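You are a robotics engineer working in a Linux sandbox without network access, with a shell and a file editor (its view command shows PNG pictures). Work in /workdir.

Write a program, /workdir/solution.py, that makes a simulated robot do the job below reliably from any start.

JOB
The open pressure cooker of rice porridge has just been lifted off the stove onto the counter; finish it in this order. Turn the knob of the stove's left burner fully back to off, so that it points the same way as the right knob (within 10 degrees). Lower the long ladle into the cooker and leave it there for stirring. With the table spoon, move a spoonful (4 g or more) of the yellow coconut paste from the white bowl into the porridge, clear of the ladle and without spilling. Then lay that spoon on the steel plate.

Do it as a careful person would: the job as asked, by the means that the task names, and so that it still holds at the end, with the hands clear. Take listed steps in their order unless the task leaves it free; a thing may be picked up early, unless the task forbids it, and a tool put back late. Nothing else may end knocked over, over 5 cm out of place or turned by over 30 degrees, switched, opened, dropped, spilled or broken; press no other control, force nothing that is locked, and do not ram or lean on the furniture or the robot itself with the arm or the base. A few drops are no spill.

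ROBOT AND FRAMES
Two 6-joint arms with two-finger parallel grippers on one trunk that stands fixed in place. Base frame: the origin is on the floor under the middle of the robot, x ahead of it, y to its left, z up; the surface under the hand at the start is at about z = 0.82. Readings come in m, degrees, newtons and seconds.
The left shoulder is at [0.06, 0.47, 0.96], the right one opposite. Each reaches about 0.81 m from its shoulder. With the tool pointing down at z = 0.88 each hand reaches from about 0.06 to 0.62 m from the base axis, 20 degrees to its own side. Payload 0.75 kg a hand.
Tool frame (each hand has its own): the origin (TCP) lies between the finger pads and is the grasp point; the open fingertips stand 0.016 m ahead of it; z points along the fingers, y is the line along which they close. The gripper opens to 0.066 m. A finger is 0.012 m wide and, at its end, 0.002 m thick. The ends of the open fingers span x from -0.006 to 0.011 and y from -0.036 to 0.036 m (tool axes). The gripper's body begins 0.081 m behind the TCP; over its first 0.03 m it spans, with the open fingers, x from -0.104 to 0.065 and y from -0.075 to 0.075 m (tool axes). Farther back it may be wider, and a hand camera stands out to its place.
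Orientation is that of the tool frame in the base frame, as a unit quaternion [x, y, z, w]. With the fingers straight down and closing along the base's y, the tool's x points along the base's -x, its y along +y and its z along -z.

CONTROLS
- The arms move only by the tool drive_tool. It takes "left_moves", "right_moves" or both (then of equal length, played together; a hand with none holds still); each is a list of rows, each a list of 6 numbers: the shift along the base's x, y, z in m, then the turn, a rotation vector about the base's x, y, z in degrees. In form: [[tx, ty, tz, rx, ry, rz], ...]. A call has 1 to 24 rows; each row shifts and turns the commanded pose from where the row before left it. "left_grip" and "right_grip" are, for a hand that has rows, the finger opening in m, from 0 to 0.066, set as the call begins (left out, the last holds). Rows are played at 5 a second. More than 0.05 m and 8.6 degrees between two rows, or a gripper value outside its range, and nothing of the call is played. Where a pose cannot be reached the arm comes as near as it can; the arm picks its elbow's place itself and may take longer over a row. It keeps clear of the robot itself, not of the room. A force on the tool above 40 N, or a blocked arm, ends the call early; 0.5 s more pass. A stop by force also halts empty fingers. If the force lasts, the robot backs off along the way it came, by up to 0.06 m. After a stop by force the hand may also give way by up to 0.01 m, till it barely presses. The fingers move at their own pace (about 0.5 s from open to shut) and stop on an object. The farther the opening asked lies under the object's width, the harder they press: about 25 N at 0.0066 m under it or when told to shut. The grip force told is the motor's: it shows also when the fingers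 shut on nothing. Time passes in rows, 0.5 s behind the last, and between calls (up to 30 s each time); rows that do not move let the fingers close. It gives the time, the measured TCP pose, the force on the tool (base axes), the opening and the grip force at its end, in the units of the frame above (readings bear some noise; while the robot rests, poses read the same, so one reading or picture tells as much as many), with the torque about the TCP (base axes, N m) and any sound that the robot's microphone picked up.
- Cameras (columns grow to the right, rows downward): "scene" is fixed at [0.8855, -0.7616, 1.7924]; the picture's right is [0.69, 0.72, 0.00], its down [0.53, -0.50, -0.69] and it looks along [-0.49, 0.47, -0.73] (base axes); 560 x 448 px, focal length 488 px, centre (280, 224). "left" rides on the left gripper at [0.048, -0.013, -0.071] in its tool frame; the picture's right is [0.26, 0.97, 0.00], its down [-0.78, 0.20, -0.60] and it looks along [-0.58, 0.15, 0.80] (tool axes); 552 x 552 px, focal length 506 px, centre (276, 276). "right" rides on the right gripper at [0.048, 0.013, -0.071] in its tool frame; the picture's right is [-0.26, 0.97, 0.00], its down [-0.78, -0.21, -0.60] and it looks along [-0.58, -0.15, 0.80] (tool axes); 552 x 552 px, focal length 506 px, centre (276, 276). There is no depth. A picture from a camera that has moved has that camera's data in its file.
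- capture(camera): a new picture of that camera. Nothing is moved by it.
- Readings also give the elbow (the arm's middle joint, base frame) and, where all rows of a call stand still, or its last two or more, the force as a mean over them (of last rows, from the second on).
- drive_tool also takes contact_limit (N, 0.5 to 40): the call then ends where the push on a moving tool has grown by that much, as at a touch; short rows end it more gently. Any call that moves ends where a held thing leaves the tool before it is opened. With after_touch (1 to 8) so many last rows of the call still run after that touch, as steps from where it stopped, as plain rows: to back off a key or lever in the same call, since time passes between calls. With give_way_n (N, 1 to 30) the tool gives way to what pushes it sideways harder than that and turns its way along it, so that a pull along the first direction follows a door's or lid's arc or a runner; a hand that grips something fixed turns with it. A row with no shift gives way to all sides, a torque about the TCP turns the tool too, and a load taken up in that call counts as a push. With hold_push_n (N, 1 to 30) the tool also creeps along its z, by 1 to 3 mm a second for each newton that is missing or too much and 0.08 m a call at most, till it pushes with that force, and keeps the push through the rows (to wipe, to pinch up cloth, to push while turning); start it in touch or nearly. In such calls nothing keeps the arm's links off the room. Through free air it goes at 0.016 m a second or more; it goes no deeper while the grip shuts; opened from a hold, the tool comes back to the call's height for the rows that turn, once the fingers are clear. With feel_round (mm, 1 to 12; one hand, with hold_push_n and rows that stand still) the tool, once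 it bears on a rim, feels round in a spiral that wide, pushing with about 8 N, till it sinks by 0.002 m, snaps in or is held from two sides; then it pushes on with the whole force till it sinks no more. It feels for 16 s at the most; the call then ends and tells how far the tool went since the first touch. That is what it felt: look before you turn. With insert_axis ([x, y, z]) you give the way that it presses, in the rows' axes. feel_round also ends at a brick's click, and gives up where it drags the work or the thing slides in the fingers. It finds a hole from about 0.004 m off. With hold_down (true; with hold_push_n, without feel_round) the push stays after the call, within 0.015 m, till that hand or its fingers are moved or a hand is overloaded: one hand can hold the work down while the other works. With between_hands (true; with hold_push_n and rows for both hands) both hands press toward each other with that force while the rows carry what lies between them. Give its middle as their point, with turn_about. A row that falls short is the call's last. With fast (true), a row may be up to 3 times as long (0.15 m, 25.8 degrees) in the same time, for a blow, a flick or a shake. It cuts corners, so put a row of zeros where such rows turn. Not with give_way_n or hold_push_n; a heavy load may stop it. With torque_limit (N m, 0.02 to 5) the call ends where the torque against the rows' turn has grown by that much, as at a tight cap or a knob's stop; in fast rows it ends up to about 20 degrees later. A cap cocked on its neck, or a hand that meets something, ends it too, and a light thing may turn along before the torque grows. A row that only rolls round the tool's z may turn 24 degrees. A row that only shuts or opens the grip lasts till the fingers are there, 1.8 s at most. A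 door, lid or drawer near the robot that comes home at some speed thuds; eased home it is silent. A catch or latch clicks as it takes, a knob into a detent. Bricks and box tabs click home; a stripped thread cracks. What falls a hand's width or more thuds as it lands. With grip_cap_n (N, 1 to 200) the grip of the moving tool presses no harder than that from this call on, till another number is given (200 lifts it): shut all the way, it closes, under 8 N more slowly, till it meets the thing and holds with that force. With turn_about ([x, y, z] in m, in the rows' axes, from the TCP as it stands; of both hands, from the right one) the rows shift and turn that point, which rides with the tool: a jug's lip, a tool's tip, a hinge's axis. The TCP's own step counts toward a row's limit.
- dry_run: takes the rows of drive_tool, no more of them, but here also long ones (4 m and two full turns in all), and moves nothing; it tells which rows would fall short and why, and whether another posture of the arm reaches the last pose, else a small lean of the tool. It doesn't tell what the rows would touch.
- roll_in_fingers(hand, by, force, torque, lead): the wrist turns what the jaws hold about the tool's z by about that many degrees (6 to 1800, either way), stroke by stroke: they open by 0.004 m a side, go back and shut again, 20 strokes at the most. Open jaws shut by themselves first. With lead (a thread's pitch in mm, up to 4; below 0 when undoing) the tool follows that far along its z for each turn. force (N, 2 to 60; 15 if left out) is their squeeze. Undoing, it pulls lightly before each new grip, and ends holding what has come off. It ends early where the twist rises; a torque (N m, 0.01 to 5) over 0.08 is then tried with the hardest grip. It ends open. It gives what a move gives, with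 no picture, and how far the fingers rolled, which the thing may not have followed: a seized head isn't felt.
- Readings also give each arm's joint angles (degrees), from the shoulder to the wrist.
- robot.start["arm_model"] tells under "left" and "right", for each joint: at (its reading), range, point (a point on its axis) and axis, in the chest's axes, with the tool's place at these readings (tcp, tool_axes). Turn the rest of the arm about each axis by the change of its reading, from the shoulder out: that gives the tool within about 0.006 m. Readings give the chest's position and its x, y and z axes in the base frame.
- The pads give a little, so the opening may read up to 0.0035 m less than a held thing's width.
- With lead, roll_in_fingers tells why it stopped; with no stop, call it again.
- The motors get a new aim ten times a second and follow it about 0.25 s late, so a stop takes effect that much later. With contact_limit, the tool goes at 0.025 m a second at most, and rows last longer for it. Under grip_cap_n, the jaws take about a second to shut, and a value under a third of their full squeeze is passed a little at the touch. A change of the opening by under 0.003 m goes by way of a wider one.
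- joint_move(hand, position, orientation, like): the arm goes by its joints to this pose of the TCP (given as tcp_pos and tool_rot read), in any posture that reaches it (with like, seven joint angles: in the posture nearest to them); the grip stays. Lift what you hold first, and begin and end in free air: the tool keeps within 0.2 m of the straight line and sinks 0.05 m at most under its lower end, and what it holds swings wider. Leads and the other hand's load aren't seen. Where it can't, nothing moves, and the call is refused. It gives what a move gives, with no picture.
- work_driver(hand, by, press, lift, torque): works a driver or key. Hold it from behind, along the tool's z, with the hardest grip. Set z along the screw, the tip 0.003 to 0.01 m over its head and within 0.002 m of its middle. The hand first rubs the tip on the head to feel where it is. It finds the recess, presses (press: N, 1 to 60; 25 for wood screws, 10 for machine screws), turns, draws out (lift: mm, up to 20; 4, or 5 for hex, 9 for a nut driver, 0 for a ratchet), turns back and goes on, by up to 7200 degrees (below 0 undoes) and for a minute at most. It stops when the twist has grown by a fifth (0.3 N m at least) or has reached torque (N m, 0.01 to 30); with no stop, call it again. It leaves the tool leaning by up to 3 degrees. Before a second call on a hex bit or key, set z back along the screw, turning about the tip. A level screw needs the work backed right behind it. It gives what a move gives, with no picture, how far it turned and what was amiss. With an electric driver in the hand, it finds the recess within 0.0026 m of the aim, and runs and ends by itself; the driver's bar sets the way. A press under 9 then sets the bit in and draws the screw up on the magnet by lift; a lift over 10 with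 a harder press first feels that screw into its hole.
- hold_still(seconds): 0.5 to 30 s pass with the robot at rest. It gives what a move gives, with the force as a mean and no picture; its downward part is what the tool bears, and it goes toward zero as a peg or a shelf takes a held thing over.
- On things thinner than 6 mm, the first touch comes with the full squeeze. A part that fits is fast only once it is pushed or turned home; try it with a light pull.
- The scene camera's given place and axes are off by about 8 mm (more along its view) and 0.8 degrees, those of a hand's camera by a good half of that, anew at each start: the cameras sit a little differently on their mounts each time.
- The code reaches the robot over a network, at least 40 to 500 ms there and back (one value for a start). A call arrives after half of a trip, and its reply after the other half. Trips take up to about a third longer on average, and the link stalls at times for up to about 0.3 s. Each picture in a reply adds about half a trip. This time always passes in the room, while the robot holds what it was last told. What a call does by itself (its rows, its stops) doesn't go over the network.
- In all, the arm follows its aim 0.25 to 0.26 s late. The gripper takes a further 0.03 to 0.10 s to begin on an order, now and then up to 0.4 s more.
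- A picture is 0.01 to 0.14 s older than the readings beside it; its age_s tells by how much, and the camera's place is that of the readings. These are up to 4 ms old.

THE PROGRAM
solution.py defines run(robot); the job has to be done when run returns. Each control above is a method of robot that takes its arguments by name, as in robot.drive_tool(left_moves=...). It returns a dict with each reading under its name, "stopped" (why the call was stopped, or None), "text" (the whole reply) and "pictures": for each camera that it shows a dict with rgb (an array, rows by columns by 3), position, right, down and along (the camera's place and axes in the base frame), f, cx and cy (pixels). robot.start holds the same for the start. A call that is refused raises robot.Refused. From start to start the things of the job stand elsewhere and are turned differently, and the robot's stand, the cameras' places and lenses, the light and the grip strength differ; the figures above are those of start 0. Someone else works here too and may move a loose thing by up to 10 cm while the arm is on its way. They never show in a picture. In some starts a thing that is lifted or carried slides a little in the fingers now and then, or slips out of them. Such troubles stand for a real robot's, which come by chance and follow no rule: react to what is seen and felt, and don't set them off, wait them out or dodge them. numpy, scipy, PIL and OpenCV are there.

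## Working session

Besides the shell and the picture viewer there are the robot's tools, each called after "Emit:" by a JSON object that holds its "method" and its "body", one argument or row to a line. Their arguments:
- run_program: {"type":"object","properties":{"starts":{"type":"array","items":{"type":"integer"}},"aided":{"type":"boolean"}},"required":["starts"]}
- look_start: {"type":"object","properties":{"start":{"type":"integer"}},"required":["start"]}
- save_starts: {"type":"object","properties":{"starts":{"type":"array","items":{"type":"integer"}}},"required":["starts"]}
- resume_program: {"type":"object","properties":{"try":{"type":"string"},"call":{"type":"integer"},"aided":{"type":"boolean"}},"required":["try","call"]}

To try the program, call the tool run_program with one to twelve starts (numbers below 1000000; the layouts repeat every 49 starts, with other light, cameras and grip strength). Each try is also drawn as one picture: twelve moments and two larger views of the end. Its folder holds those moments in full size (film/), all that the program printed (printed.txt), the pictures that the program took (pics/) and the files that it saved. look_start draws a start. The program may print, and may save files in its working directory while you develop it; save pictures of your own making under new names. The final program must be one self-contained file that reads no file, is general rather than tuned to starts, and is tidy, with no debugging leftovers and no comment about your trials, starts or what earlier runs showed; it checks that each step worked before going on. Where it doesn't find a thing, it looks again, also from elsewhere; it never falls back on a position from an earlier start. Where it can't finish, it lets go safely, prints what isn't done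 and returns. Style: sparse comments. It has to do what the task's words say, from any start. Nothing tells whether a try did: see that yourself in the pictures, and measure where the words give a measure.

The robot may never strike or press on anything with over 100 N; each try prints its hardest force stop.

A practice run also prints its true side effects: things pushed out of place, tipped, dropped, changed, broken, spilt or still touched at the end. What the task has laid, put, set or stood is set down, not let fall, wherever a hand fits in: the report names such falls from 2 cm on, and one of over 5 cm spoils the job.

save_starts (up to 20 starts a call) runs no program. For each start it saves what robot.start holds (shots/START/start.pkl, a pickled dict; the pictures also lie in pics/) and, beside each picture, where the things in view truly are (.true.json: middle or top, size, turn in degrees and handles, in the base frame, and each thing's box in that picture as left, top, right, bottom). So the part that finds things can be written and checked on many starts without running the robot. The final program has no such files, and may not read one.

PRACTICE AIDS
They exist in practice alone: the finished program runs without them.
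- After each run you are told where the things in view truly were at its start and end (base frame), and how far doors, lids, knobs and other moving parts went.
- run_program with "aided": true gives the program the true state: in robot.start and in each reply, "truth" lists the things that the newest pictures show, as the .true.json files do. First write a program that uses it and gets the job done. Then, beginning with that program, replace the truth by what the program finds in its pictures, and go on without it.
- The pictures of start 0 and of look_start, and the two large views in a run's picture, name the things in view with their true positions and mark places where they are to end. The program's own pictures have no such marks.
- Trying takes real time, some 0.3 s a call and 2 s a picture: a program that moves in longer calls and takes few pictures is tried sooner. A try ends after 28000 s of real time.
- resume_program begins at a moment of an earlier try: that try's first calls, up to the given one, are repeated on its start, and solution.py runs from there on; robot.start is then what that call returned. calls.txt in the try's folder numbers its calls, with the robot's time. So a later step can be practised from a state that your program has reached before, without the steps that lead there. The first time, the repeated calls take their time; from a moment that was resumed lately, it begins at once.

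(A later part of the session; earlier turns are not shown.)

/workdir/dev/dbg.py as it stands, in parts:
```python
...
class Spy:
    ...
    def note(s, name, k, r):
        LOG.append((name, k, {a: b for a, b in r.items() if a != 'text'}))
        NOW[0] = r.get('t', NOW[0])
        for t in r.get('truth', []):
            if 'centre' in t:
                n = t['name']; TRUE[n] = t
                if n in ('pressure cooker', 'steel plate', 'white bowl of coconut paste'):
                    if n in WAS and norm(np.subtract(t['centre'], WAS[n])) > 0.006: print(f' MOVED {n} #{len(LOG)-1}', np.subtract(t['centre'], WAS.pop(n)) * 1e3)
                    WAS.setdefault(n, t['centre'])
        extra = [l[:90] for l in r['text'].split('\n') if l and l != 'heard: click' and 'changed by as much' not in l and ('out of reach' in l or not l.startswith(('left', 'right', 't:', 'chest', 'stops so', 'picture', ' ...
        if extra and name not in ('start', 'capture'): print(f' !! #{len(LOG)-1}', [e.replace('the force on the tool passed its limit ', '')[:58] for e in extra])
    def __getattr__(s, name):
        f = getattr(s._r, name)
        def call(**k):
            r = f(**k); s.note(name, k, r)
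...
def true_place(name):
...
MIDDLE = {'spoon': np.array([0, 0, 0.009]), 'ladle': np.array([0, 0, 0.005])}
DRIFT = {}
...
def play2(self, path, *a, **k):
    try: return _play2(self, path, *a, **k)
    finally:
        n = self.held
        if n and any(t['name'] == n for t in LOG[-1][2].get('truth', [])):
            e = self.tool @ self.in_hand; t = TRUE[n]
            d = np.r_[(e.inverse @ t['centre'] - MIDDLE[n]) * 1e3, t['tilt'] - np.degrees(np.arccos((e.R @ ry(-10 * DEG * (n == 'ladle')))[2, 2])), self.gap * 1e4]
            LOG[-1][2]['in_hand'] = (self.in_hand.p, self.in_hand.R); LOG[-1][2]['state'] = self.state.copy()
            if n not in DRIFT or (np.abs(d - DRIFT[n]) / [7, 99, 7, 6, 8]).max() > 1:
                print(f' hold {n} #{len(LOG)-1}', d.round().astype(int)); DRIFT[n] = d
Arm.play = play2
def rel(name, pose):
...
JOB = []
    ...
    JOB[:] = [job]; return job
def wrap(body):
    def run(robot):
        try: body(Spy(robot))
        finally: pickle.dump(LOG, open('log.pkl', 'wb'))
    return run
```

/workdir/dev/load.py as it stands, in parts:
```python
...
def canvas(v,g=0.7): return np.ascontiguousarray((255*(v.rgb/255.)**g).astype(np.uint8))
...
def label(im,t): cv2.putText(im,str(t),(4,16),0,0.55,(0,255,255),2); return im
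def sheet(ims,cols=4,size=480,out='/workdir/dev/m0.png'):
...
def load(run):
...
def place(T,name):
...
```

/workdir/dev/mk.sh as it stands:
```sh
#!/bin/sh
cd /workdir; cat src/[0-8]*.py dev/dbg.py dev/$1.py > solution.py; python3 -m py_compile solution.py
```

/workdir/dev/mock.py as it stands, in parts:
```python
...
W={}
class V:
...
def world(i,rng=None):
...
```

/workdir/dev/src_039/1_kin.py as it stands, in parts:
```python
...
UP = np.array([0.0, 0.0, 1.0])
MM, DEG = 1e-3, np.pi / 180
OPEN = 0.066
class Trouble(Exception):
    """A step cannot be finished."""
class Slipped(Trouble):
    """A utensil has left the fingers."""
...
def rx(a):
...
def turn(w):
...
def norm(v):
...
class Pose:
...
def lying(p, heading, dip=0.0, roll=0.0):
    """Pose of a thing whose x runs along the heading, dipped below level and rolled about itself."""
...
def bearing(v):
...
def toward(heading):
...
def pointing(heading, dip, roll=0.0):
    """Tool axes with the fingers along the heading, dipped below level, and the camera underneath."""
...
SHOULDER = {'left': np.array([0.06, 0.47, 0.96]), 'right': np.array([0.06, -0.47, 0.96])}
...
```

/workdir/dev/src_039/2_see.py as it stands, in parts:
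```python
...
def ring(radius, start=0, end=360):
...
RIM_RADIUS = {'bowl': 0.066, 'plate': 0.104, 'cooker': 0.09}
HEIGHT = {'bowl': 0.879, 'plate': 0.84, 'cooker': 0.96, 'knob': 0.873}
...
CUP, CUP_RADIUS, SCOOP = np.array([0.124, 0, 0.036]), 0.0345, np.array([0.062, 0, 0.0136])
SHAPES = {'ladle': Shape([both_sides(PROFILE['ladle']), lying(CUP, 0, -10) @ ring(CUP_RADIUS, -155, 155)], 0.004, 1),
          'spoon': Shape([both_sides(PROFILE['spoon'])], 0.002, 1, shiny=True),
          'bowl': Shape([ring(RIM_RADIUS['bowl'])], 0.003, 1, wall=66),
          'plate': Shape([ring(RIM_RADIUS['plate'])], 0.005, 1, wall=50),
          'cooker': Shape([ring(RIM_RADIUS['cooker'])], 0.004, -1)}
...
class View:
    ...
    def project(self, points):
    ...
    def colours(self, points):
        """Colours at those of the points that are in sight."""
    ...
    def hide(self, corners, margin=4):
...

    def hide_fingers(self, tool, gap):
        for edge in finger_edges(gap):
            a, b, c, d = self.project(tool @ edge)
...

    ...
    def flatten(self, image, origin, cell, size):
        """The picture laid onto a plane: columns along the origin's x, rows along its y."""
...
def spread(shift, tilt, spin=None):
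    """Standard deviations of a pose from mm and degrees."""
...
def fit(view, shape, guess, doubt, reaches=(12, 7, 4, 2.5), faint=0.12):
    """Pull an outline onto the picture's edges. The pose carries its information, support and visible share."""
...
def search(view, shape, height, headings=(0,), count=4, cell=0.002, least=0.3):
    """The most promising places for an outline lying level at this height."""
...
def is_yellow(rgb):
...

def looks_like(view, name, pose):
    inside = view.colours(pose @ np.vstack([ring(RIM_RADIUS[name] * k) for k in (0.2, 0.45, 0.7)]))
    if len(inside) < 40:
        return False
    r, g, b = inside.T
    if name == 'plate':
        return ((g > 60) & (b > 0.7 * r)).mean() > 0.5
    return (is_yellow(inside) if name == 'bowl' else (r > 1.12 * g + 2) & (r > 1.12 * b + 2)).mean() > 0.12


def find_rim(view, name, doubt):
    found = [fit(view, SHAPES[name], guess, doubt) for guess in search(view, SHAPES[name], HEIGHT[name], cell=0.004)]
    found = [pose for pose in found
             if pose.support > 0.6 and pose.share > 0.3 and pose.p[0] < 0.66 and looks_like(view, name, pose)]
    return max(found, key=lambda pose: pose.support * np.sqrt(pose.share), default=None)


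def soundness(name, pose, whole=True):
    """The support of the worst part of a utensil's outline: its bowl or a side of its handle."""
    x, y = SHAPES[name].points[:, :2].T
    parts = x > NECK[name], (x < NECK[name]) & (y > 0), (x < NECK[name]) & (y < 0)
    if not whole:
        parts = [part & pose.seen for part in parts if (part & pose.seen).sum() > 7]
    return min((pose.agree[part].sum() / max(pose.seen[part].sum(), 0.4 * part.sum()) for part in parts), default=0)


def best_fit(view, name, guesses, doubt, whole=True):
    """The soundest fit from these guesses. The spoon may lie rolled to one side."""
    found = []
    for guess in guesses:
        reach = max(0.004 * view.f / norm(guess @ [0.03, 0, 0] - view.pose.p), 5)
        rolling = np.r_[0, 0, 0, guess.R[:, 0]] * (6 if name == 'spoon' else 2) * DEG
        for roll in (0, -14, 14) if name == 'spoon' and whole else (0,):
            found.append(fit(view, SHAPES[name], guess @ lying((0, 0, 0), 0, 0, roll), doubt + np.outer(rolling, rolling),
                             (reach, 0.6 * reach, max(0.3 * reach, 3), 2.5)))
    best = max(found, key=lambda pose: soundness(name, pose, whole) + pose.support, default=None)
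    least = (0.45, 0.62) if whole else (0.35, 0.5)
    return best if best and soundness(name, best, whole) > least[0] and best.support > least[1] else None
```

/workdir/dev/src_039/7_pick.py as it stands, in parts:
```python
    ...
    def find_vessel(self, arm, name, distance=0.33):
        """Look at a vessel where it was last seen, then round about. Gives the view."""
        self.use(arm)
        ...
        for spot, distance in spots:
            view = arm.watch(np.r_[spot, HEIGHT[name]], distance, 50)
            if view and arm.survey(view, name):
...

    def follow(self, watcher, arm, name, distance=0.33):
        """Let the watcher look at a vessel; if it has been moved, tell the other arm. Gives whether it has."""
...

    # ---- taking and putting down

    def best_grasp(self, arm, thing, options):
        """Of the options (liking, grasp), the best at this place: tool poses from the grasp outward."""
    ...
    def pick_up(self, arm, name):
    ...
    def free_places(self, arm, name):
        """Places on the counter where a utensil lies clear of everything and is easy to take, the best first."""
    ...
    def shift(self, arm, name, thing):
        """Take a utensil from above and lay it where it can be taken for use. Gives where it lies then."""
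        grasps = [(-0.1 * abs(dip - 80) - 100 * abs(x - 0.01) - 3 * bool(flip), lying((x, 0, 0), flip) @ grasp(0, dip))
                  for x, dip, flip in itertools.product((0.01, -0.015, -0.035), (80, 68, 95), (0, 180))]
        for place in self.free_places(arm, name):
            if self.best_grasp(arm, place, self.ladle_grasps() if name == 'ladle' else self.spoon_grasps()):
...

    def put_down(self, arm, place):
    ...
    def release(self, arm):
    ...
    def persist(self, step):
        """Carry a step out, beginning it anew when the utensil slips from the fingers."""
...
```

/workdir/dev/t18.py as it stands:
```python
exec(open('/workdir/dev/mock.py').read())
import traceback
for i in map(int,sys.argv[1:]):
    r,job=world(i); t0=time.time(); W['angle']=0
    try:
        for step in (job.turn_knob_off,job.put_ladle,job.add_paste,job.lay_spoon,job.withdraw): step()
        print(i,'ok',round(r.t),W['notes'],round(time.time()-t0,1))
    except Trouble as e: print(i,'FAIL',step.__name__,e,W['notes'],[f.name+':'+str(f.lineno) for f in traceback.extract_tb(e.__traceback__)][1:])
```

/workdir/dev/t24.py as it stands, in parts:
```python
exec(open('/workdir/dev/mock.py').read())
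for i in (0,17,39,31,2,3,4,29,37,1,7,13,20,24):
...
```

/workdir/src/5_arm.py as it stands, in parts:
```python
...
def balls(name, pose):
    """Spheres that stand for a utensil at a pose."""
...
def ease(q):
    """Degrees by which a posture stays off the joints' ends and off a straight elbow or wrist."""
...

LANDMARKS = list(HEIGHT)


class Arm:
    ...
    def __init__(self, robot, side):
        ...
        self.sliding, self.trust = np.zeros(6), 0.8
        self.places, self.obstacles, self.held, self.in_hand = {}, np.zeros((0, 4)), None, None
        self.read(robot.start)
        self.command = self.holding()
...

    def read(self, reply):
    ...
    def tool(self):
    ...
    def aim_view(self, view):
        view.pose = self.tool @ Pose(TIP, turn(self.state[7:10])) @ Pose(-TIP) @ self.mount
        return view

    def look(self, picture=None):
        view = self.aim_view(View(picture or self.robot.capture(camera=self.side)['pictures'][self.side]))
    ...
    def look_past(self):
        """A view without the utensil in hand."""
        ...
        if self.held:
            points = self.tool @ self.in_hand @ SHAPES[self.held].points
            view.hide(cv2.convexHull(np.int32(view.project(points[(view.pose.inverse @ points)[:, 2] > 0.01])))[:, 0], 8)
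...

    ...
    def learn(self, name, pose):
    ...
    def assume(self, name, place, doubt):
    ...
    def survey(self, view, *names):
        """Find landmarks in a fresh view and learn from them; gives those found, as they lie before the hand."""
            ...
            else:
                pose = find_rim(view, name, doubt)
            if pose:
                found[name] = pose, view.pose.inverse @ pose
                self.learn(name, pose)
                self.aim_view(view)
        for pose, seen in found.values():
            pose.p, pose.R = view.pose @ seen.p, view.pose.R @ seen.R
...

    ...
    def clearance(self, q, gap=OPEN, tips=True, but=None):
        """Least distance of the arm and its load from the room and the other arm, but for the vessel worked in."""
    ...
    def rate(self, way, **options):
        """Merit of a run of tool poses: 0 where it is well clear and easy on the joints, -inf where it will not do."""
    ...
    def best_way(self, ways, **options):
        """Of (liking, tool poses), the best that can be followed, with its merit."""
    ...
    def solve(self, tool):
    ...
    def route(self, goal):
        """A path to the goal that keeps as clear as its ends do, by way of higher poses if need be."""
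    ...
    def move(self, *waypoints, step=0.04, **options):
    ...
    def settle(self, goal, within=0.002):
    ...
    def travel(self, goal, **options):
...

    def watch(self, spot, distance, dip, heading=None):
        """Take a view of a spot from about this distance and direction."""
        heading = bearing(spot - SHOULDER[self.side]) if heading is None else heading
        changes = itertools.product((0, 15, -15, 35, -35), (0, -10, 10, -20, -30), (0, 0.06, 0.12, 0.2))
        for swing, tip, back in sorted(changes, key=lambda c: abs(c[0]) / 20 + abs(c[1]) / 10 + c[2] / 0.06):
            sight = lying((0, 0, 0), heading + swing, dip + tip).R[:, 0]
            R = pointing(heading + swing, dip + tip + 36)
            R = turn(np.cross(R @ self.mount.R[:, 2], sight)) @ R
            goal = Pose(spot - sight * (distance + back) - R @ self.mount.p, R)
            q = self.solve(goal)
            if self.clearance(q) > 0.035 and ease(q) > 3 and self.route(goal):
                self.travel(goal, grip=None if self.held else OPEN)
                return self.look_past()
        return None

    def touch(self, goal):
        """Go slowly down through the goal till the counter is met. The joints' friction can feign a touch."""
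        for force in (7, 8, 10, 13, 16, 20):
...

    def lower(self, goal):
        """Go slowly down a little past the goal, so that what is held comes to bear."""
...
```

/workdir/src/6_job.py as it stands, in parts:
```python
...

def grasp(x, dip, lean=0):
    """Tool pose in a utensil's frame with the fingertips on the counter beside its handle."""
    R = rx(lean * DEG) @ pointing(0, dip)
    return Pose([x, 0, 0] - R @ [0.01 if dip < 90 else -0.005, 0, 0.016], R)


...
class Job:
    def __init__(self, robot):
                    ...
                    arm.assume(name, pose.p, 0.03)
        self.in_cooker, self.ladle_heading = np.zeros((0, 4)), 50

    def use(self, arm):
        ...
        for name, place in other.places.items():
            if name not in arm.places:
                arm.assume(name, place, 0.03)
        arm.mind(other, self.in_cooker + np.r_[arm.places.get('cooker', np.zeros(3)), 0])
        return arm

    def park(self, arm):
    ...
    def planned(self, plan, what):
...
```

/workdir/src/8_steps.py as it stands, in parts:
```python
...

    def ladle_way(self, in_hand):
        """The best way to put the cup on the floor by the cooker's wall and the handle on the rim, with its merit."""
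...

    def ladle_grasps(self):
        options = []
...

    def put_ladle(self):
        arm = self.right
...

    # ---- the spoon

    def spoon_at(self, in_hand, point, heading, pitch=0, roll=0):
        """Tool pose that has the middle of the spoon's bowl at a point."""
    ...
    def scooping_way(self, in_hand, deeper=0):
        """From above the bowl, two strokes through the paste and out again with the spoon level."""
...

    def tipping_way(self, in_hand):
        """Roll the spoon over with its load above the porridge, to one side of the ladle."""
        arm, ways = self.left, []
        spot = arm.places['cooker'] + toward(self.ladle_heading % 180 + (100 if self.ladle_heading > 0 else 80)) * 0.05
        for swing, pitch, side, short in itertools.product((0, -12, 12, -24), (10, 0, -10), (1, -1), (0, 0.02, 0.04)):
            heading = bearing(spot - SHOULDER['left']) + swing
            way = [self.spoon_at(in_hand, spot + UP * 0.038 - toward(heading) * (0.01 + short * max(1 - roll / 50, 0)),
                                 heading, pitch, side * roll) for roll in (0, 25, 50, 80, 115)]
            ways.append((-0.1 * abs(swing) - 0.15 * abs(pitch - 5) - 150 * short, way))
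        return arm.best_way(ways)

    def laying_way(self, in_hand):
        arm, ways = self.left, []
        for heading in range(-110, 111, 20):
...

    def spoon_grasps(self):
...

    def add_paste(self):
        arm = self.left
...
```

View /workdir/dev/m0.png

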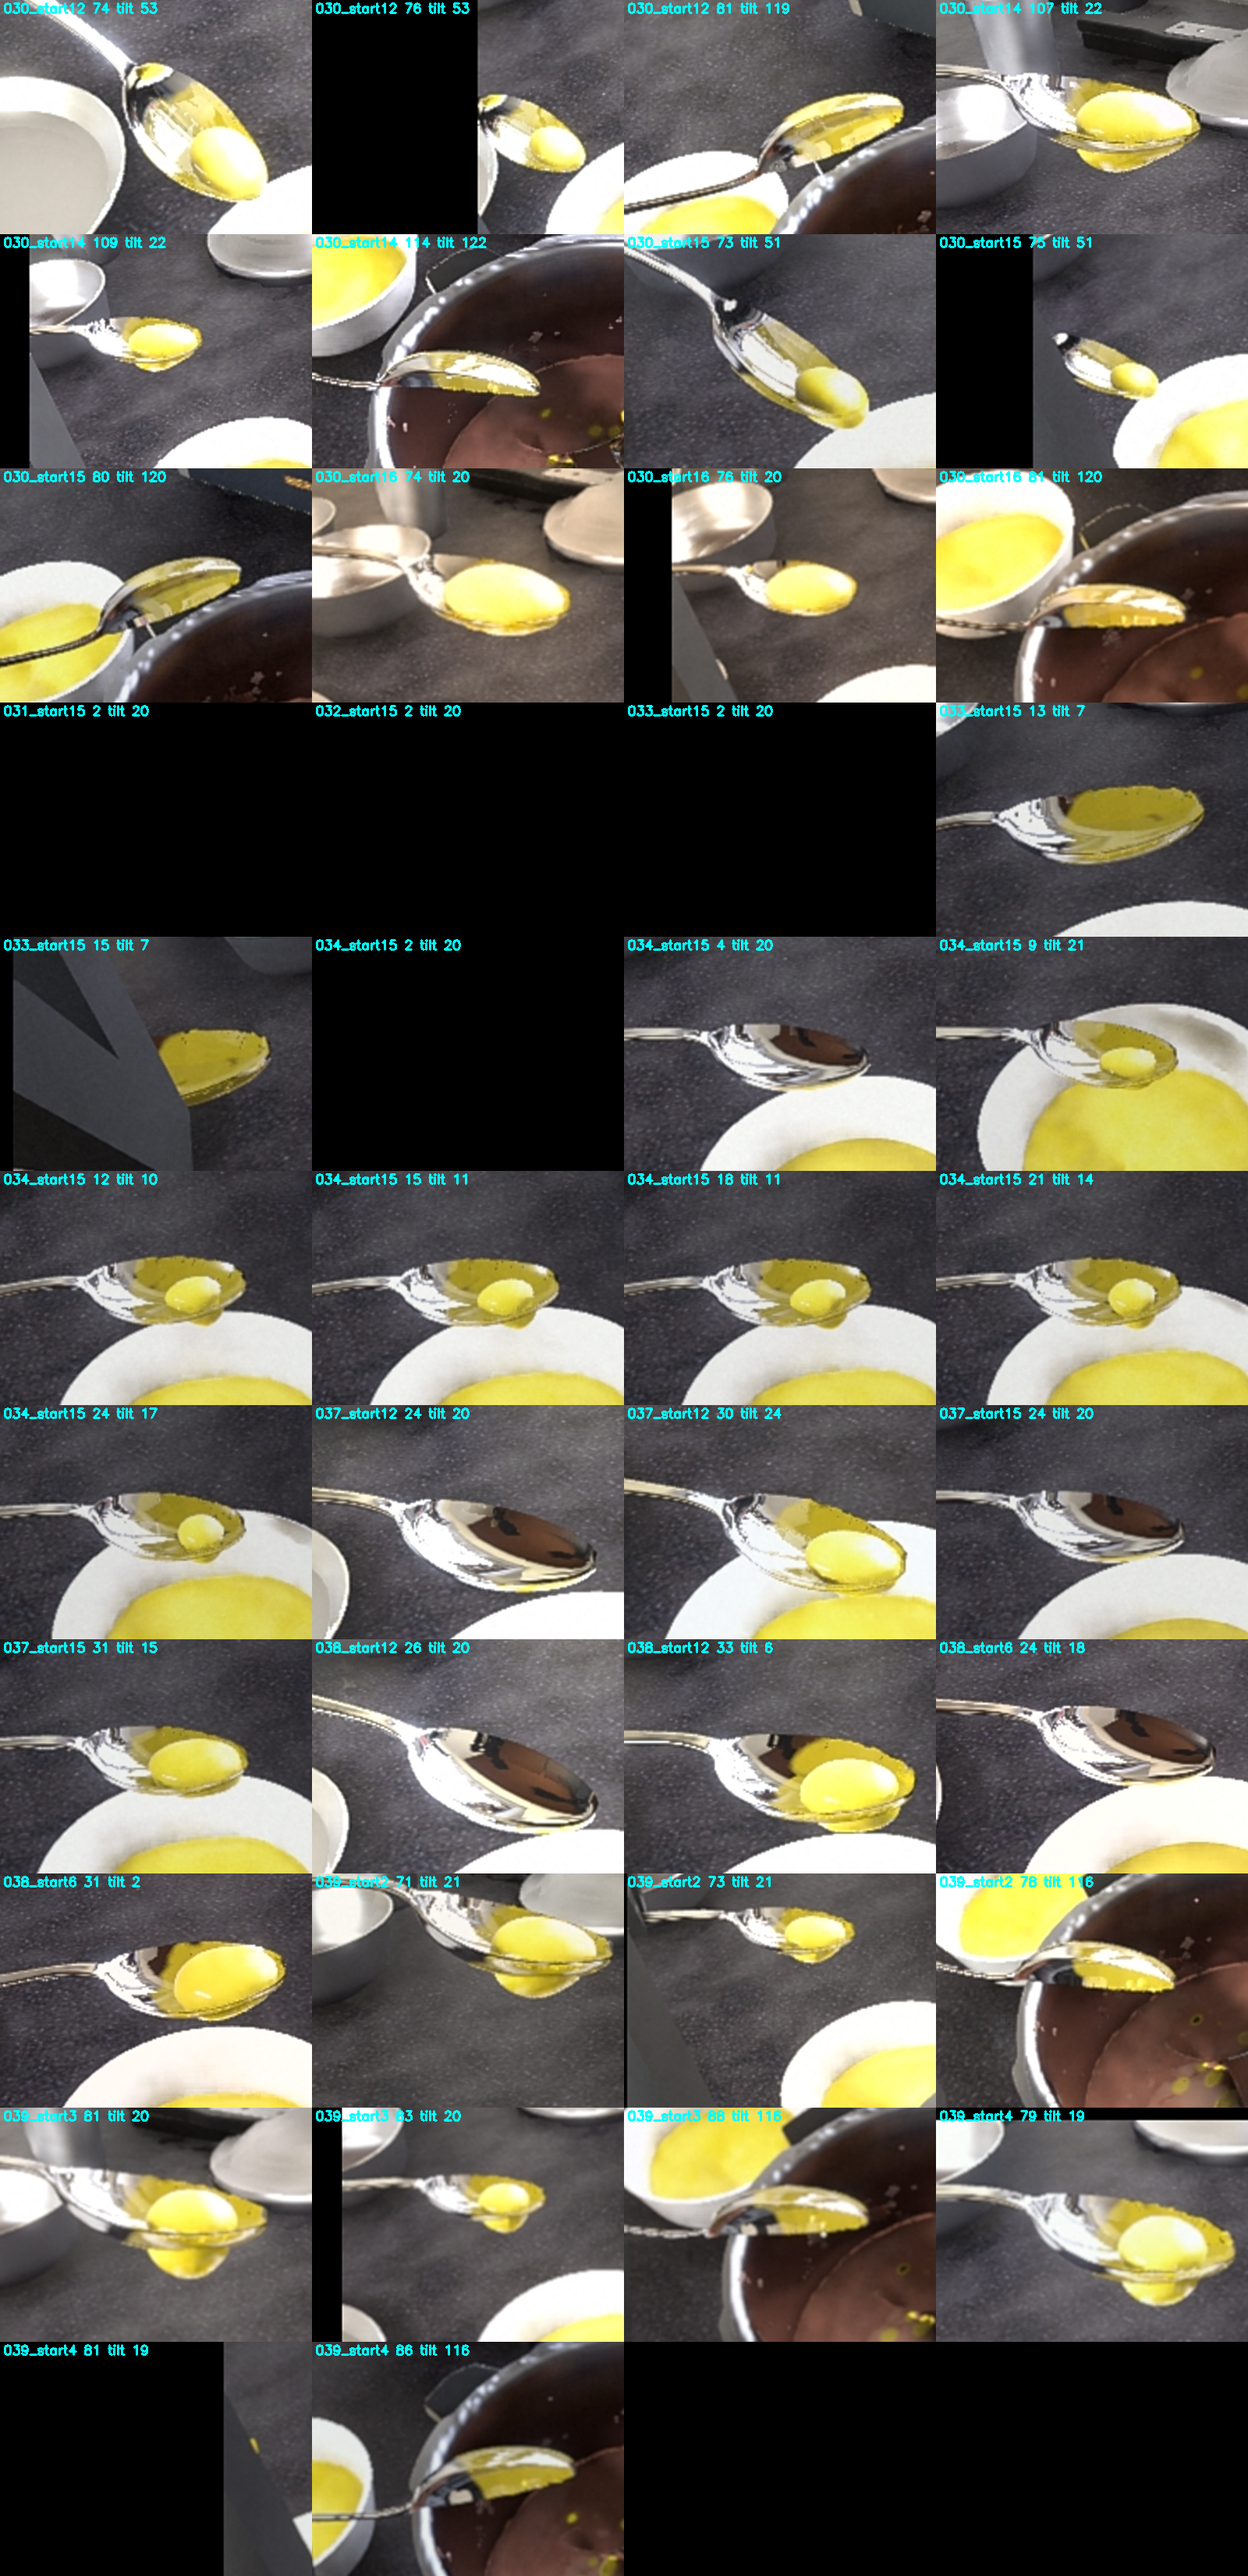

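```bash
cd /workdir/dev; cat > t36.py <<'E'
exec(open('/workdir/dev/load.py').read())
ims=[]
for run in sys.argv[1:]:
  L=load(run); T={}; C=[]
  for i,(n,k,r) in enumerate(L):
    for t in r.get('truth',[]):
        if 'centre' in t: T[t['name']]=t
    if n=='capture' and 'right' in r['pictures']: C.append((i,r['pictures']['right'],place(T,'cooker')))
  i,pic,c=C[-1]; v=View(pic); c=v.project(c-UP*.06); k=1.5
  M=np.array([[k,0,200-k*c[0]],[0,k,160-k*c[1]]])
  ims.append(label(cv2.warpAffine(canvas(v,1),M,(400,320),flags=cv2.INTER_CUBIC)[::-1,::-1].copy(),f"{run} {i}"))
sheet(ims,4,400)
E
python3 t36.py 039_start0 039_start2 039_start3 039_start4 039_start8 039_start13 030_start14 030_start16
```

```text
(no output)
```

View /workdir/dev/m0.png

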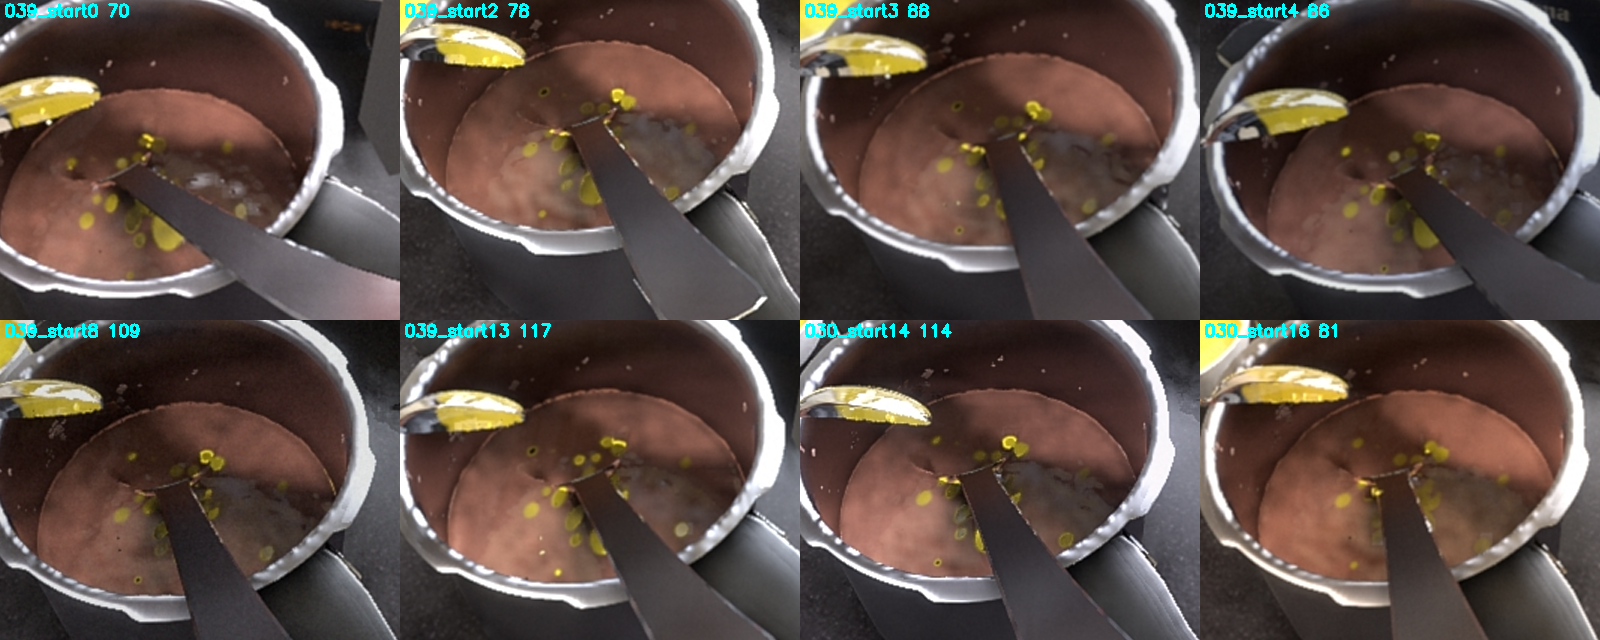

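```bash
cd /workdir; cp -r src dev/src_046; python3 - <<'E'
import re
def sub(p,a,b,cnt=1):
    s=open(p).read(); assert s.count(a)>=1,(p,a); open(p,'w').write(s.replace(a,b) if cnt==0 else s.replace(a,b,cnt))
def between(p,a,b,new):
    s=open(p).read(); i=s.index(a); j=s.index(b,i) if b else len(s); open(p,'w').write(s[:i]+new+s[j:])
p='src/2_see.py'
between(p,'def looks_like','def soundness','''def looks_like(view, name, pose):
    inside = view.colours(pose @ np.vstack([ring(RIM_RADIUS[name] * k) for k in (0.25, 0.5, 0.65, 0.8)]))
    if len(inside) < 40:
        return False
    r, g, b = inside.T
    if name == 'plate':
        return ((g > 60) & (b > 0.7 * r)).mean() > 0.5
    return (is_yellow(inside) if name == 'bowl' else (r > 1.12 * g + 2) & (r > 1.12 * b + 2)).mean() > 0.07


def find_rim(view, name, doubt, known=None):
    """A vessel's rim. Where it is known to stand, a short arc of it will do."""
    found = [fit(view, SHAPES[name], guess, doubt) for guess in search(view, SHAPES[name], HEIGHT[name], cell=0.004)]
    found = [pose for pose in found
             if pose.support > 0.6 and pose.share > 0.3 and pose.p[0] < 0.66 and looks_like(view, name, pose)]
    if known is not None and not found:
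        pose = fit(view, SHAPES[name], Pose(known), doubt + np.diag(spread(0, 0) ** 2), (20, 12, 7, 4, 2.5))
        found = [pose] if pose.support > 0.75 and pose.share > 0.15 and norm(pose.p - known) < 0.02 else []
    return max(found, key=lambda pose: pose.support * np.sqrt(pose.share), default=None)


def disc(radius):
    """Points a square millimetre apart."""
    points = np.array(list(itertools.product(range(-110, 111), range(-110, 111), [0]))) * MM
    return points[norm(points) < radius]


def lump_grams(view, scoop, bowl):
    """Paste on the spoon, from the size of the lump that is as bright a yellow as the bowl's. A smear is duller."""
    paste = view.colours(bowl + disc(0.035) - UP * 0.03)
    level = np.median(paste[is_yellow(paste), 1]) if is_yellow(paste).any() else 220
    view.hide_hull(bowl + ring(RIM_RADIUS['bowl'] - 0.008), 0)
    window = Pose(scoop - view.pose.R @ [0.05, 0.05, 0], view.pose.R)
    rgb, free = (view.flatten(image, window, MM / 2, (200, 200)) for image in (view.rgb, view.free))
    r, g, b = np.moveaxis(cv2.GaussianBlur(rgb, (0, 0), 1.5), -1, 0)
    lump = np.uint8((g > 0.8 * level) & (np.minimum(r, g) - b > 0.12 * g) & (free > 0.5))
    for step, size in ((cv2.MORPH_OPEN, 5), (cv2.MORPH_CLOSE, 7), (cv2.MORPH_OPEN, 17)):
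        lump = cv2.morphologyEx(lump, step, cv2.getStructuringElement(cv2.MORPH_ELLIPSE, (size, size)))
    return cv2.connectedComponentsWithStats(lump)[2][1:, cv2.CC_STAT_AREA].max(initial=0) / 4 / 66


def flecks(view, middle, radius):
    """Square millimetres of paste on a level disc."""
    r, g, b = view.colours(middle + disc(radius)).T
    return int(((g > 0.82 * r) & (b < 0.62 * g - 4) & (g > 45)).sum())


''')
sub(p," doubt + np.diag(spread(0, 0) ** 2), (20"," doubt, (20")
sub(p,'''    def hide_fingers(self''','''    def hide_hull(self, points, margin):
        ahead = points[(self.pose.inverse @ points)[:, 2] > 0.01]
        if len(ahead):
            self.hide(cv2.convexHull(np.int32(self.project(ahead)))[:, 0], margin)

    def hide_fingers(self''')
p='src/5_arm.py'
between(p,"            points = self.tool @ self.in_hand @ SHAPES","        return view\n\n    def effect","            view.hide_hull(self.tool @ self.in_hand @ SHAPES[self.held].points, 8)\n")
sub(p,"pose = find_rim(view, name, doubt)","pose = find_rim(view, name, doubt, self.places.get(name) if self.held else None)")
sub(p,"                self.learn(name, pose)\n","                self.learn(name, pose)\n                self.seen_at[name] = next(SIGHTINGS)\n")
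sub(p,"LANDMARKS = list(HEIGHT)\n","LANDMARKS = list(HEIGHT)\nSIGHTINGS = itertools.count(1)\n")
sub(p,"        self.places, self.obstacles, self.held, self.in_hand = {}, np.zeros((0, 4)), None, None\n","        self.places, self.seen_at, self.obstacles = {}, {}, np.zeros((0, 4))\n        self.held, self.in_hand = None, None\n")
between(p,"    def watch(","    def touch(",'''    def watch(self, spot, distance, dip, heading=None):
        """Take a view of a spot from about this distance and direction; under the fingers, if they hold something."""
        heading = bearing(spot - SHOULDER[self.side]) if heading is None else heading
        aside = 20 if self.held else 0
        changes = itertools.product((0, 15, -15, 35, -35), (0, -10, 10, -20, -30), (0, 0.06, 0.12, 0.2))
        for swing, tip, back in sorted(changes, key=lambda c: abs(c[0]) / 20 + abs(c[1]) / 10 + c[2] / 0.06):
            sight = toward(heading + swing) * np.cos((dip + tip) * DEG) - UP * np.sin((dip + tip) * DEG)
            R = pointing(heading + swing, dip + tip + 36 - aside)
            R = turn(np.cross(R @ self.mount.R @ rx(aside * DEG)[:, 2], sight)) @ R
            goal = Pose(spot - sight * (distance + back) - R @ self.mount.p, R)
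            q = self.solve(goal)
            if self.clearance(q) > 0.035 and ease(q) > 3 and self.route(goal):
                self.travel(goal, grip=None if self.held else OPEN)
                return self.look_past()
        return None

''')
p='src/6_job.py'
sub(p,"""            if name not in arm.places:
                arm.assume(name, place, 0.03)
        arm.mind""","""            newer = other.seen_at.get(name, 0) > arm.seen_at.get(name, 0)
            if name not in arm.places or newer and norm(place - arm.places[name]) > 0.04:
                arm.assume(name, place, 0.03)
        arm.mind""")
p='src/7_pick.py'
sub(p,"view = arm.watch(np.r_[spot, HEIGHT[name]], distance, 50)","view = arm.watch(np.r_[spot, HEIGHT[name]], distance, 40 if arm.held else 50)")
between(p,"    def follow(","    # ---- taking",'''    def approach(self, arm, name, plan):
        """Bring the utensil to where a plan for a vessel begins, following the vessel if it has been moved."""
        for _ in range(5):
            before = arm.places[name]
            self.use(arm).travel(self.planned(plan(arm.in_hand), name)[0])
            confirmed = arm.survey(arm.look_past(), name)
            if not confirmed:
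                self.find_vessel(arm, name, 0.38)
            if norm(arm.places[name] - before) < 0.015:
                way = self.planned(plan(arm.in_hand), name)
                if not confirmed:
                    arm.travel(way[0])
                return way
        raise Trouble(f'the {name} does not stay in its place')

''')
sub(p,"""        grasps = [(-0.1 * abs(dip - 80) - 100 * abs(x - 0.01) - 3 * bool(flip), lying((x, 0, 0), flip) @ grasp(0, dip))
                  for x, dip, flip in itertools.product((0.01, -0.015, -0.035), (80, 68, 95), (0, 180))]
""","""        middle = 0.01 if name == 'ladle' else -0.02
        grasps = [(-0.1 * abs(dip - 75) - 150 * abs(x) - 3 * bool(flip), lying((middle + x, 0, 0), flip) @ grasp(0, dip))
                  for x, dip, flip in itertools.product((0, 0.012, -0.02), (80, 68, 95), (0, 180))]
""")
p='src/8_steps.py'
between(p,"    def ladle_way(","    def ladle_grasps",'''    def leaning(self, cooker, heading, out=0.045, height=0.857, pitch=49):
        """The ladle with its cup on the cooker's floor by the wall and its handle on the rim, or on its way there."""
        return lying(np.r_[cooker[:2], height] + toward(heading) * out, heading, pitch) @ Pose(-CUP)

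    def ladle_way(self, in_hand):
        arm, ways = self.right, []
        for heading in (50, 40, 60, 30, 70, 20, -130, -140, -120, -150, -110):
            way = [self.leaning(arm.places['cooker'], heading, *stage) @ in_hand.inverse
                   for stage in ((0, 1.03, 15), (0.022, 0.955, 33), (0.04, 0.885, 49), ())]
            ways.append((-0.15 * abs(heading % 180 - 48) - 2 * (heading < 0), way))
        return arm.best_way(ways, but='cooker')

''')
between(p,"    def put_ladle(","    # ---- the spoon",'''    def ladle_leans(self):
        """Look for the ladle's handle standing out of the cooker, and note where it is."""
        self.park(self.right)
        for arm in (self.left, self.right):
            view = self.find_vessel(arm, 'cooker', 0.38)
            cooker = arm.places['cooker']
            view.hide_hull(np.vstack([cooker + ring(0.085) - UP * 0.085, cooker + ring(0.085) - UP * 0.14]), 0)
            doubt = np.diag(spread([8, 8, 4], 3) ** 2)
            guesses = [self.leaning(cooker, self.ladle_heading + swing) for swing in range(-45, 46, 3)]
            ladle = best_fit(view, 'ladle', guesses, doubt, whole=False)
            if ladle:
                self.ladle_heading = ladle.heading
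                self.in_cooker = balls('ladle', ladle - cooker) + [0, 0, 0, 0.015]
                return True
        return False

    def put_ladle(self):
        arm = self.right
        if arm.in_hand and norm((arm.tool.p - arm.places['cooker'])[:2]) < 0.2 and self.ladle_leans():
            return
        self.park(self.left)
        self.find_vessel(arm, 'cooker')
        self.pick_up(arm, 'ladle')
        way = self.approach(arm, 'cooker', self.ladle_way)
        self.ladle_heading = (way[3] @ arm.in_hand).heading
        arm.move(*way[1:3], step=0.018)
        arm.settle(way[2], 0.003)
        arm.lower(way[3])
        self.release(arm)
        if not self.ladle_leans():
            raise Slipped('the ladle is not seen in the cooker')
        self.park(arm)

''')
between(p,"    def tipping_way(","    def laying_way",'''    def tipping_way(self, in_hand):
        """Roll the spoon over with its load above the porridge, to one side of the ladle."""
        arm, ways = self.left, []
        spot = arm.places['cooker'] + toward(self.ladle_heading % 180 + (100 if self.ladle_heading > 0 else 80)) * 0.05
        for swing, pitch, side, short in itertools.product((0, -12, 12, -24), (10, 0, -10), (1, -1), (0, 0.02, 0.04)):
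            heading = bearing(spot - SHOULDER['left']) + swing
            way = [self.spoon_at(in_hand, spot + UP * 0.038 - toward(heading) * (0.01 + short * max(1 - roll / 50, 0)),
                                 heading, pitch, side * roll) for roll in (0, 25, 50, 80, 115)]
            ways.append((-0.1 * abs(swing) - 0.15 * abs(pitch - 5) - 150 * short,
                         [way[0] + UP * 0.03 - way[0].R[:, 2] * 0.05] + way))
        return arm.best_way(ways)

''')
between(p,"    def add_paste(",None,'''    def scoop(self):
        """Take paste onto the spoon, going deeper till the other hand's camera sees enough. Gives the grams."""
        arm = self.left
        for deeper in (1, 4, 7):
            way = self.approach(arm, 'bowl', lambda in_hand: self.scooping_way(in_hand, deeper))
            arm.move(*way[1:3], step=0.015)
            arm.settle(way[2])
            arm.move(*way[3:], step=0.008)
            arm.move(way[-1] + UP * 0.035, step=0.02)
            ahead = arm.tool @ arm.in_hand @ SCOOP - arm.places['bowl']
            watcher, grams = self.use(self.right), 0
            for distance in (0.28, 0.36):
                view = watcher.watch(watcher.places['bowl'] + ahead * 0.6, distance, 50)
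                if view and watcher.survey(view, 'bowl'):
                    grams = lump_grams(view, watcher.places['bowl'] + ahead, watcher.places['bowl'])
                    break
            if grams > SPOONFUL:
                break
        return grams

    def tip(self):
        """Empty the spoon into the porridge. Gives whether paste shows there."""
        arm = self.left
        self.find_vessel(self.right, 'cooker', 0.38)
        for rest in (4, 12):
            way = self.approach(arm, 'cooker', self.tipping_way)
            arm.move(*way[1:], step=0.02, rest=rest)
            arm.move(*way[::-1])
            view = self.find_vessel(self.right, 'cooker', 0.38)
            view.hide_hull(arm.tool @ arm.in_hand @ (SCOOP + ring(0.04)), 5)
            if flecks(view, self.right.places['cooker'] - UP * 0.09, 0.07) > 20:
                return True
        return False

    def add_paste(self):
        arm = self.left
        for name in ('plate', 'bowl'):
            self.find_vessel(arm, name, 0.3)
        self.pick_up(arm, 'spoon')
        for _ in range(3):
            grams = self.scoop()
            self.added += grams * self.tip()
            if self.added > SPOONFUL:
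                return
        raise Trouble('too little paste has reached the porridge')

    def spoon_on_plate(self):
        view = self.find_vessel(self.left, 'plate', 0.36)
        return flecks(view, self.left.places['plate'] - UP * 0.005, 0.1) > 40

    def lay_spoon(self):
        arm = self.use(self.left)
        if not arm.held:
            if self.spoon_on_plate():
                return
            self.pick_up(arm, 'spoon')
        self.put_down(arm, self.approach(arm, 'plate', self.laying_way)[-1] @ arm.in_hand)
        if not self.spoon_on_plate():
            raise Slipped('the spoon is not seen on the plate')

    def withdraw(self):
        """Lay down whatever is still held, and take both hands clear."""
        for arm in (self.left, self.right):
            for place in self.free_places(arm, arm.held) if arm.held else ():
                if arm.held and self.use(arm).rate([place @ arm.in_hand.inverse + UP * up for up in (0, 0.06)]) > -np.inf:
                    self.put_down(arm, place)
            self.park(arm)
''')
sub('src/6_job.py',"self.in_cooker, self.ladle_heading = np.zeros((0, 4)), 50","self.in_cooker, self.ladle_heading, self.added = np.zeros((0, 4)), 50, 0")
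sub('src/6_job.py',"\n\n\ndef grasp(","\nSPOONFUL = 4.8\n\n\ndef grasp(")
open('src/9_run.py','w').write('''

def run(robot):
    job = Job(robot)
    steps = {'turn the left burner off': job.turn_knob_off, 'put the ladle in the cooker': job.put_ladle,
             'add the paste to the porridge': job.add_paste, 'lay the spoon on the plate': job.lay_spoon}
    try:
        for name, step in list(steps.items()):
            job.persist(step)
            del steps[name]
    except (Trouble, robot.Refused) as why:
        print(f'Stopped: {why}. Not done: {"; ".join(steps)}.')
    try:
        job.withdraw()
    except (Trouble, robot.Refused) as why:
        print(f'The hands are not clear: {why}.')
''')
E
cat > dev/t37.py <<'E'
exec(open('/workdir/dev/t30.py').read().split("if __name__")[0])
# lump size on logged right-camera pictures with a level spoon over the bowl
for run in sys.argv[1:]:
  L=load(run); T={}
  for i,(n,k,r) in enumerate(L):
    for t in r.get('truth',[]):
        if 'centre' in t: T[t['name']]=t
    if n=='capture' and 'right' in r['pictures']:
        t=[t for t in r['truth'] if t['name']=='spoon']
        if not t or t[0]['centre'][2]<.87 or t[0]['tilt']>40: continue
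        t=t[0]; v=View(r['pictures']['right']); s=lying(t['centre'],t['yaw'],t['tilt'])@[.062,0,.004]
        b=find_rim(v,'bowl',np.diag(spread([25,25,6],3)**2))
        if b: print(run,i,round(lump_grams(v,s+b.p-place(T,'bowl'),b.p),1),end=' | ')
E
cd dev; python3 t37.py 030_start14 030_start16 033_start15 034_start15 037_start12 037_start15 038_start12 038_start6 039_start2 039_start3 039_start4 039_start0 039_start8 039_start13; grep -h -i "spill\|spilt" ../runs/03[3-8]*/printed.txt | head
```

```text
030_start14 107 4.3 | 030_start14 109 7.5 | 030_start16 74 9.6 | 030_start16 76 12.6 | 033_start15 13 0.0 | 033_start15 15 0.0 | 034_start15 4 0.0 | 034_start15 9 0.0 | 034_start15 12 2.8 | 034_start15 15 3.0 | 034_start15 18 2.9 | 034_start15 21 0.0 | 034_start15 24 0.0 | 037_start12 24 0.0 | 037_start12 30 0.0 | 037_start15 24 0.0 | 037_start15 31 7.2 | 038_start12 26 0.0 | 038_start12 33 5.5 | 038_start6 24 0.0 | 038_start6 31 7.9 | 039_start2 71 4.5 | 039_start2 73 7.3 | 039_start3 81 2.9 | 039_start3 83 4.1 | 039_start4 79 5.4 | 039_start4 81 0.0 | 039_start0 63 4.4 | 039_start8 102 3.1 | 039_start8 104 5.3 | 039_start13 110 6.0 | 039_start13 112 0.0 | 
```

```bash
cd /workdir/dev; python3 - <<'E'
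s=open('dbg.py').read()
s=s.replace("""                    WAS.setdefault(n, t['centre'])
""","""                    WAS.setdefault(n, t['centre'])
                elif n in ('spoon', 'ladle') and JOB:
                    if not (JOB[0].left if n == 'spoon' else JOB[0].right).in_hand:
                        if n in WAS and norm(np.subtract(t['centre'], WAS[n])) > 0.006: print(f' MOVED {n} #{len(LOG)-1}', (np.subtract(t['centre'], WAS.pop(n)) * 1e3).round())
                        WAS.setdefault(n, t['centre'])
""")
s=s.replace("            if n not in DRIFT or (np.abs(d - DRIFT[n]) / [7, 99, 7, 6, 8]).max() > 1:","""            if n == 'spoon' and t['tilt'] > 90:
                c = true_place('cooker'); p = np.array(t['centre']) + e.R @ (SCOOP - MIDDLE[n]) - c; h = TRUE['ladle']['yaw'] + 180
                print(f" tip r {norm(p[:2])*1e3:.0f} off ladle {abs(np.cross(toward(h), p + c - TRUE['ladle']['centre'])[2])*1e3:.0f} z {p[2]*1e3:.0f}")
            elif (n not in DRIFT and (np.abs(d[:4]) / [8, 8, 6, 5]).max() > 1) or n in DRIFT and (np.abs(d - DRIFT[n]) / [9, 99, 8, 7, 6]).max() > 1:""")
s=s.replace("d.round().astype(int)); DRIFT[n] = d","d.round().astype(int)); DRIFT[n] = d\n            DRIFT.setdefault(n, d)")
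s=s.replace("def wrap(body):","""_lump, _flecks, _leans = lump_grams, flecks, Job.ladle_leans
def lump_grams(*a): g = _lump(*a); print(f' g {g:.1f} #{len(LOG)-1}'); return g
def flecks(*a): g = _flecks(*a); print(f' fl {g} #{len(LOG)-1}'); return g
def leans(self):
    r = _leans(self); t = TRUE['ladle']
    if not r or abs((self.ladle_heading - t['yaw']) % 360 - 180) > 6 or 'right' in LOG[-1][2].get('pictures', {}): print(f' leans {r} #{len(LOG)-1} {self.ladle_heading:.0f} vs', t['yaw'] + 180, t['tilt'])
    return r
Job.ladle_leans = leans
def wrap(body):""")
s=s.replace("if extra and name not in ('start', 'capture')","if extra and name not in ('start', 'capture') and (TRUE.get('left burner knob', {}).get('now', 0) > 6 and len(LOG) > 20 or len(LOG) > 14)")
open('dbg.py','w').write(s)
s=open('mock.py').read()
s+='''
Job.ladle_leans=lambda self: (self.park(self.right), self.find_vessel(self.left,'cooker',.38), self.find_vessel(self.right,'cooker',.38), setattr(self,'in_cooker',balls('ladle',W['ladle']-self.right.places['cooker'])+[0,0,0,.015]))
lump_grams=lambda *a: 7
flecks=lambda *a: 100
V.hide_hull=lambda *a: None
'''
open('mock.py','w').write(s)
E
cat > x6.py <<'E'
def body(robot):
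    job = Job(robot); marks = []
    try:
        for step in (job.turn_knob_off, job.put_ladle, job.add_paste, job.lay_spoon):
            job.persist(step); marks.append(len(LOG) - 1)
    except Trouble as e:
        import traceback
        print('TROUBLE', e, len(LOG) - 1, [f.name for f in traceback.extract_tb(e.__traceback__)][2:])
    job.withdraw()
    print(marks)
run = wrap(body)
E
python3 t18.py 0 17 1 8 31; ./mk.sh x6
```

```text
0 ok 141 ['rel ladle', 'rel spoon', 'rel spoon'] 2.1
17 ok 119 ['rel ladle', 'rel spoon'] 1.1
1 ok 133 ['rel ladle', 'rel spoon'] 1.3
8 ok 148 ['rel ladle', 'rel spoon', 'rel spoon'] 1.8
31 ok 142 ['rel ladle', 'rel spoon', 'rel spoon'] 2.1
```

```bash
cd /workdir/dev; cat > t38.py <<'E'
exec(open('/workdir/dev/mock.py').read())
for i in range(40):
    try: r,job=world(i)
    except Exception as e: print(i,'ERR',repr(e)); continue
    W['angle']=0; arm=job.left
    job.park(job.right); job.use(arm)
    G=job.spoon_grasps(); w=job.best_grasp(arm,W['spoon'],G)
    job.park(job.left); job.use(job.right); wl=job.best_grasp(job.right,W['ladle'],job.ladle_grasps())
    d=lambda w: w and round(np.degrees(np.arcsin(-w[0].R[2,2])))
    print(i,(W['spoon'].p[:2]*1e3).round(),round(W['spoon'].heading),'dip',d(w),'best merit',round(max(g[0] for g in G),1),'ladle',d(wl))
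E
python3 t38.py
```

```text
0 [281.  14.] -72 dip None best merit -3.9 ladle 54
1 [292. 101.] 155 dip 56 best merit -1.0 ladle 48
2 [305.  96.] -168 dip 61 best merit -1.0 ladle 54
3 [262.  89.] 106 dip 56 best merit -1.0 ladle 54
4 [310. 113.] -125 dip 61 best merit -1.0 ladle 48
5 [269. 115.] -86 dip 48 best merit -1.0 ladle 54
6 [253.  91.] -83 dip 48 best merit -1.0 ladle 54
7 [294. 171.] -138 dip 61 best merit -1.0 ladle 48
8 [254.   7.] 87 dip None best merit -1.0 ladle 54
9 [320. 160.] -60 dip 48 best merit -1.2 ladle 48
10 [289.   9.] -92 dip 48 best merit -1.0 ladle 54
11 [304. 157.] -79 dip 48 best merit -1.0 ladle 54
12 [262.  55.] -97 dip 48 best merit -1.0 ladle 54
13 [276.  23.] 92 dip None best merit -1.2 ladle 48
14 [242. 147.] 91 dip 48 best merit -1.0 ladle 54
15 [323. 179.] -112 dip 48 best merit -1.0 ladle 54
16 [289. 187.] 33 dip 48 best merit -1.2 ladle 48
17 [312.  61.] 22 dip 48 best merit -1.0 ladle 54
18 [257.  97.] -89 dip 48 best merit -1.0 ladle 54
19 [303. 177.] -67 dip 48 best merit -1.0 ladle 54
20 [267. 124.] -101 dip 48 best merit -1.0 ladle 54
21 [295. 177.] -180 dip 48 best merit -1.0 ladle 54
22 [315. 212.] -118 dip 48 best merit -1.0 ladle 48
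23 [294. 123.] 179 dip 66 best merit -1.2 ladle 48
24 [241. 127.] -91 dip 48 best merit -1.2 ladle 48
25 [293. 120.] -89 dip 48 best merit -1.0 ladle 54
26 [251. 129.] -94 dip 48 best merit -1.0 ladle 54
27 [294. 147.] -137 dip 48 best merit -1.0 ladle 54
28 [262.  79.] -74 dip 48 best merit -1.0 ladle 54
29 [320. 110.] -60 dip 66 best merit -1.0 ladle 48
30 [320. 110.] -60 dip 66 best merit -1.0 ladle 54
31 [320. 110.] -60 dip None best merit -8.2 ladle 54
32 [304. 126.] -141 dip 52 best merit -1.0 ladle 54
33 [292. 118.] -43 dip 48 best merit -1.0 ladle 54
34 [244.  97.] -91 dip 48 best merit -1.0 ladle 54
35 [297.  85.] -20 dip 48 best merit -1.0 ladle 53
36 [297. 161.] -165 dip 56 best merit -1.0 ladle 54
37 [320. 110.] -60 dip 61 best merit -1.0 ladle 54
38 [264.  76.] 83 dip 56 best merit -1.0 ladle 54
39 [296.  77.] 112 dip None best merit -6.9 ladle 54
```

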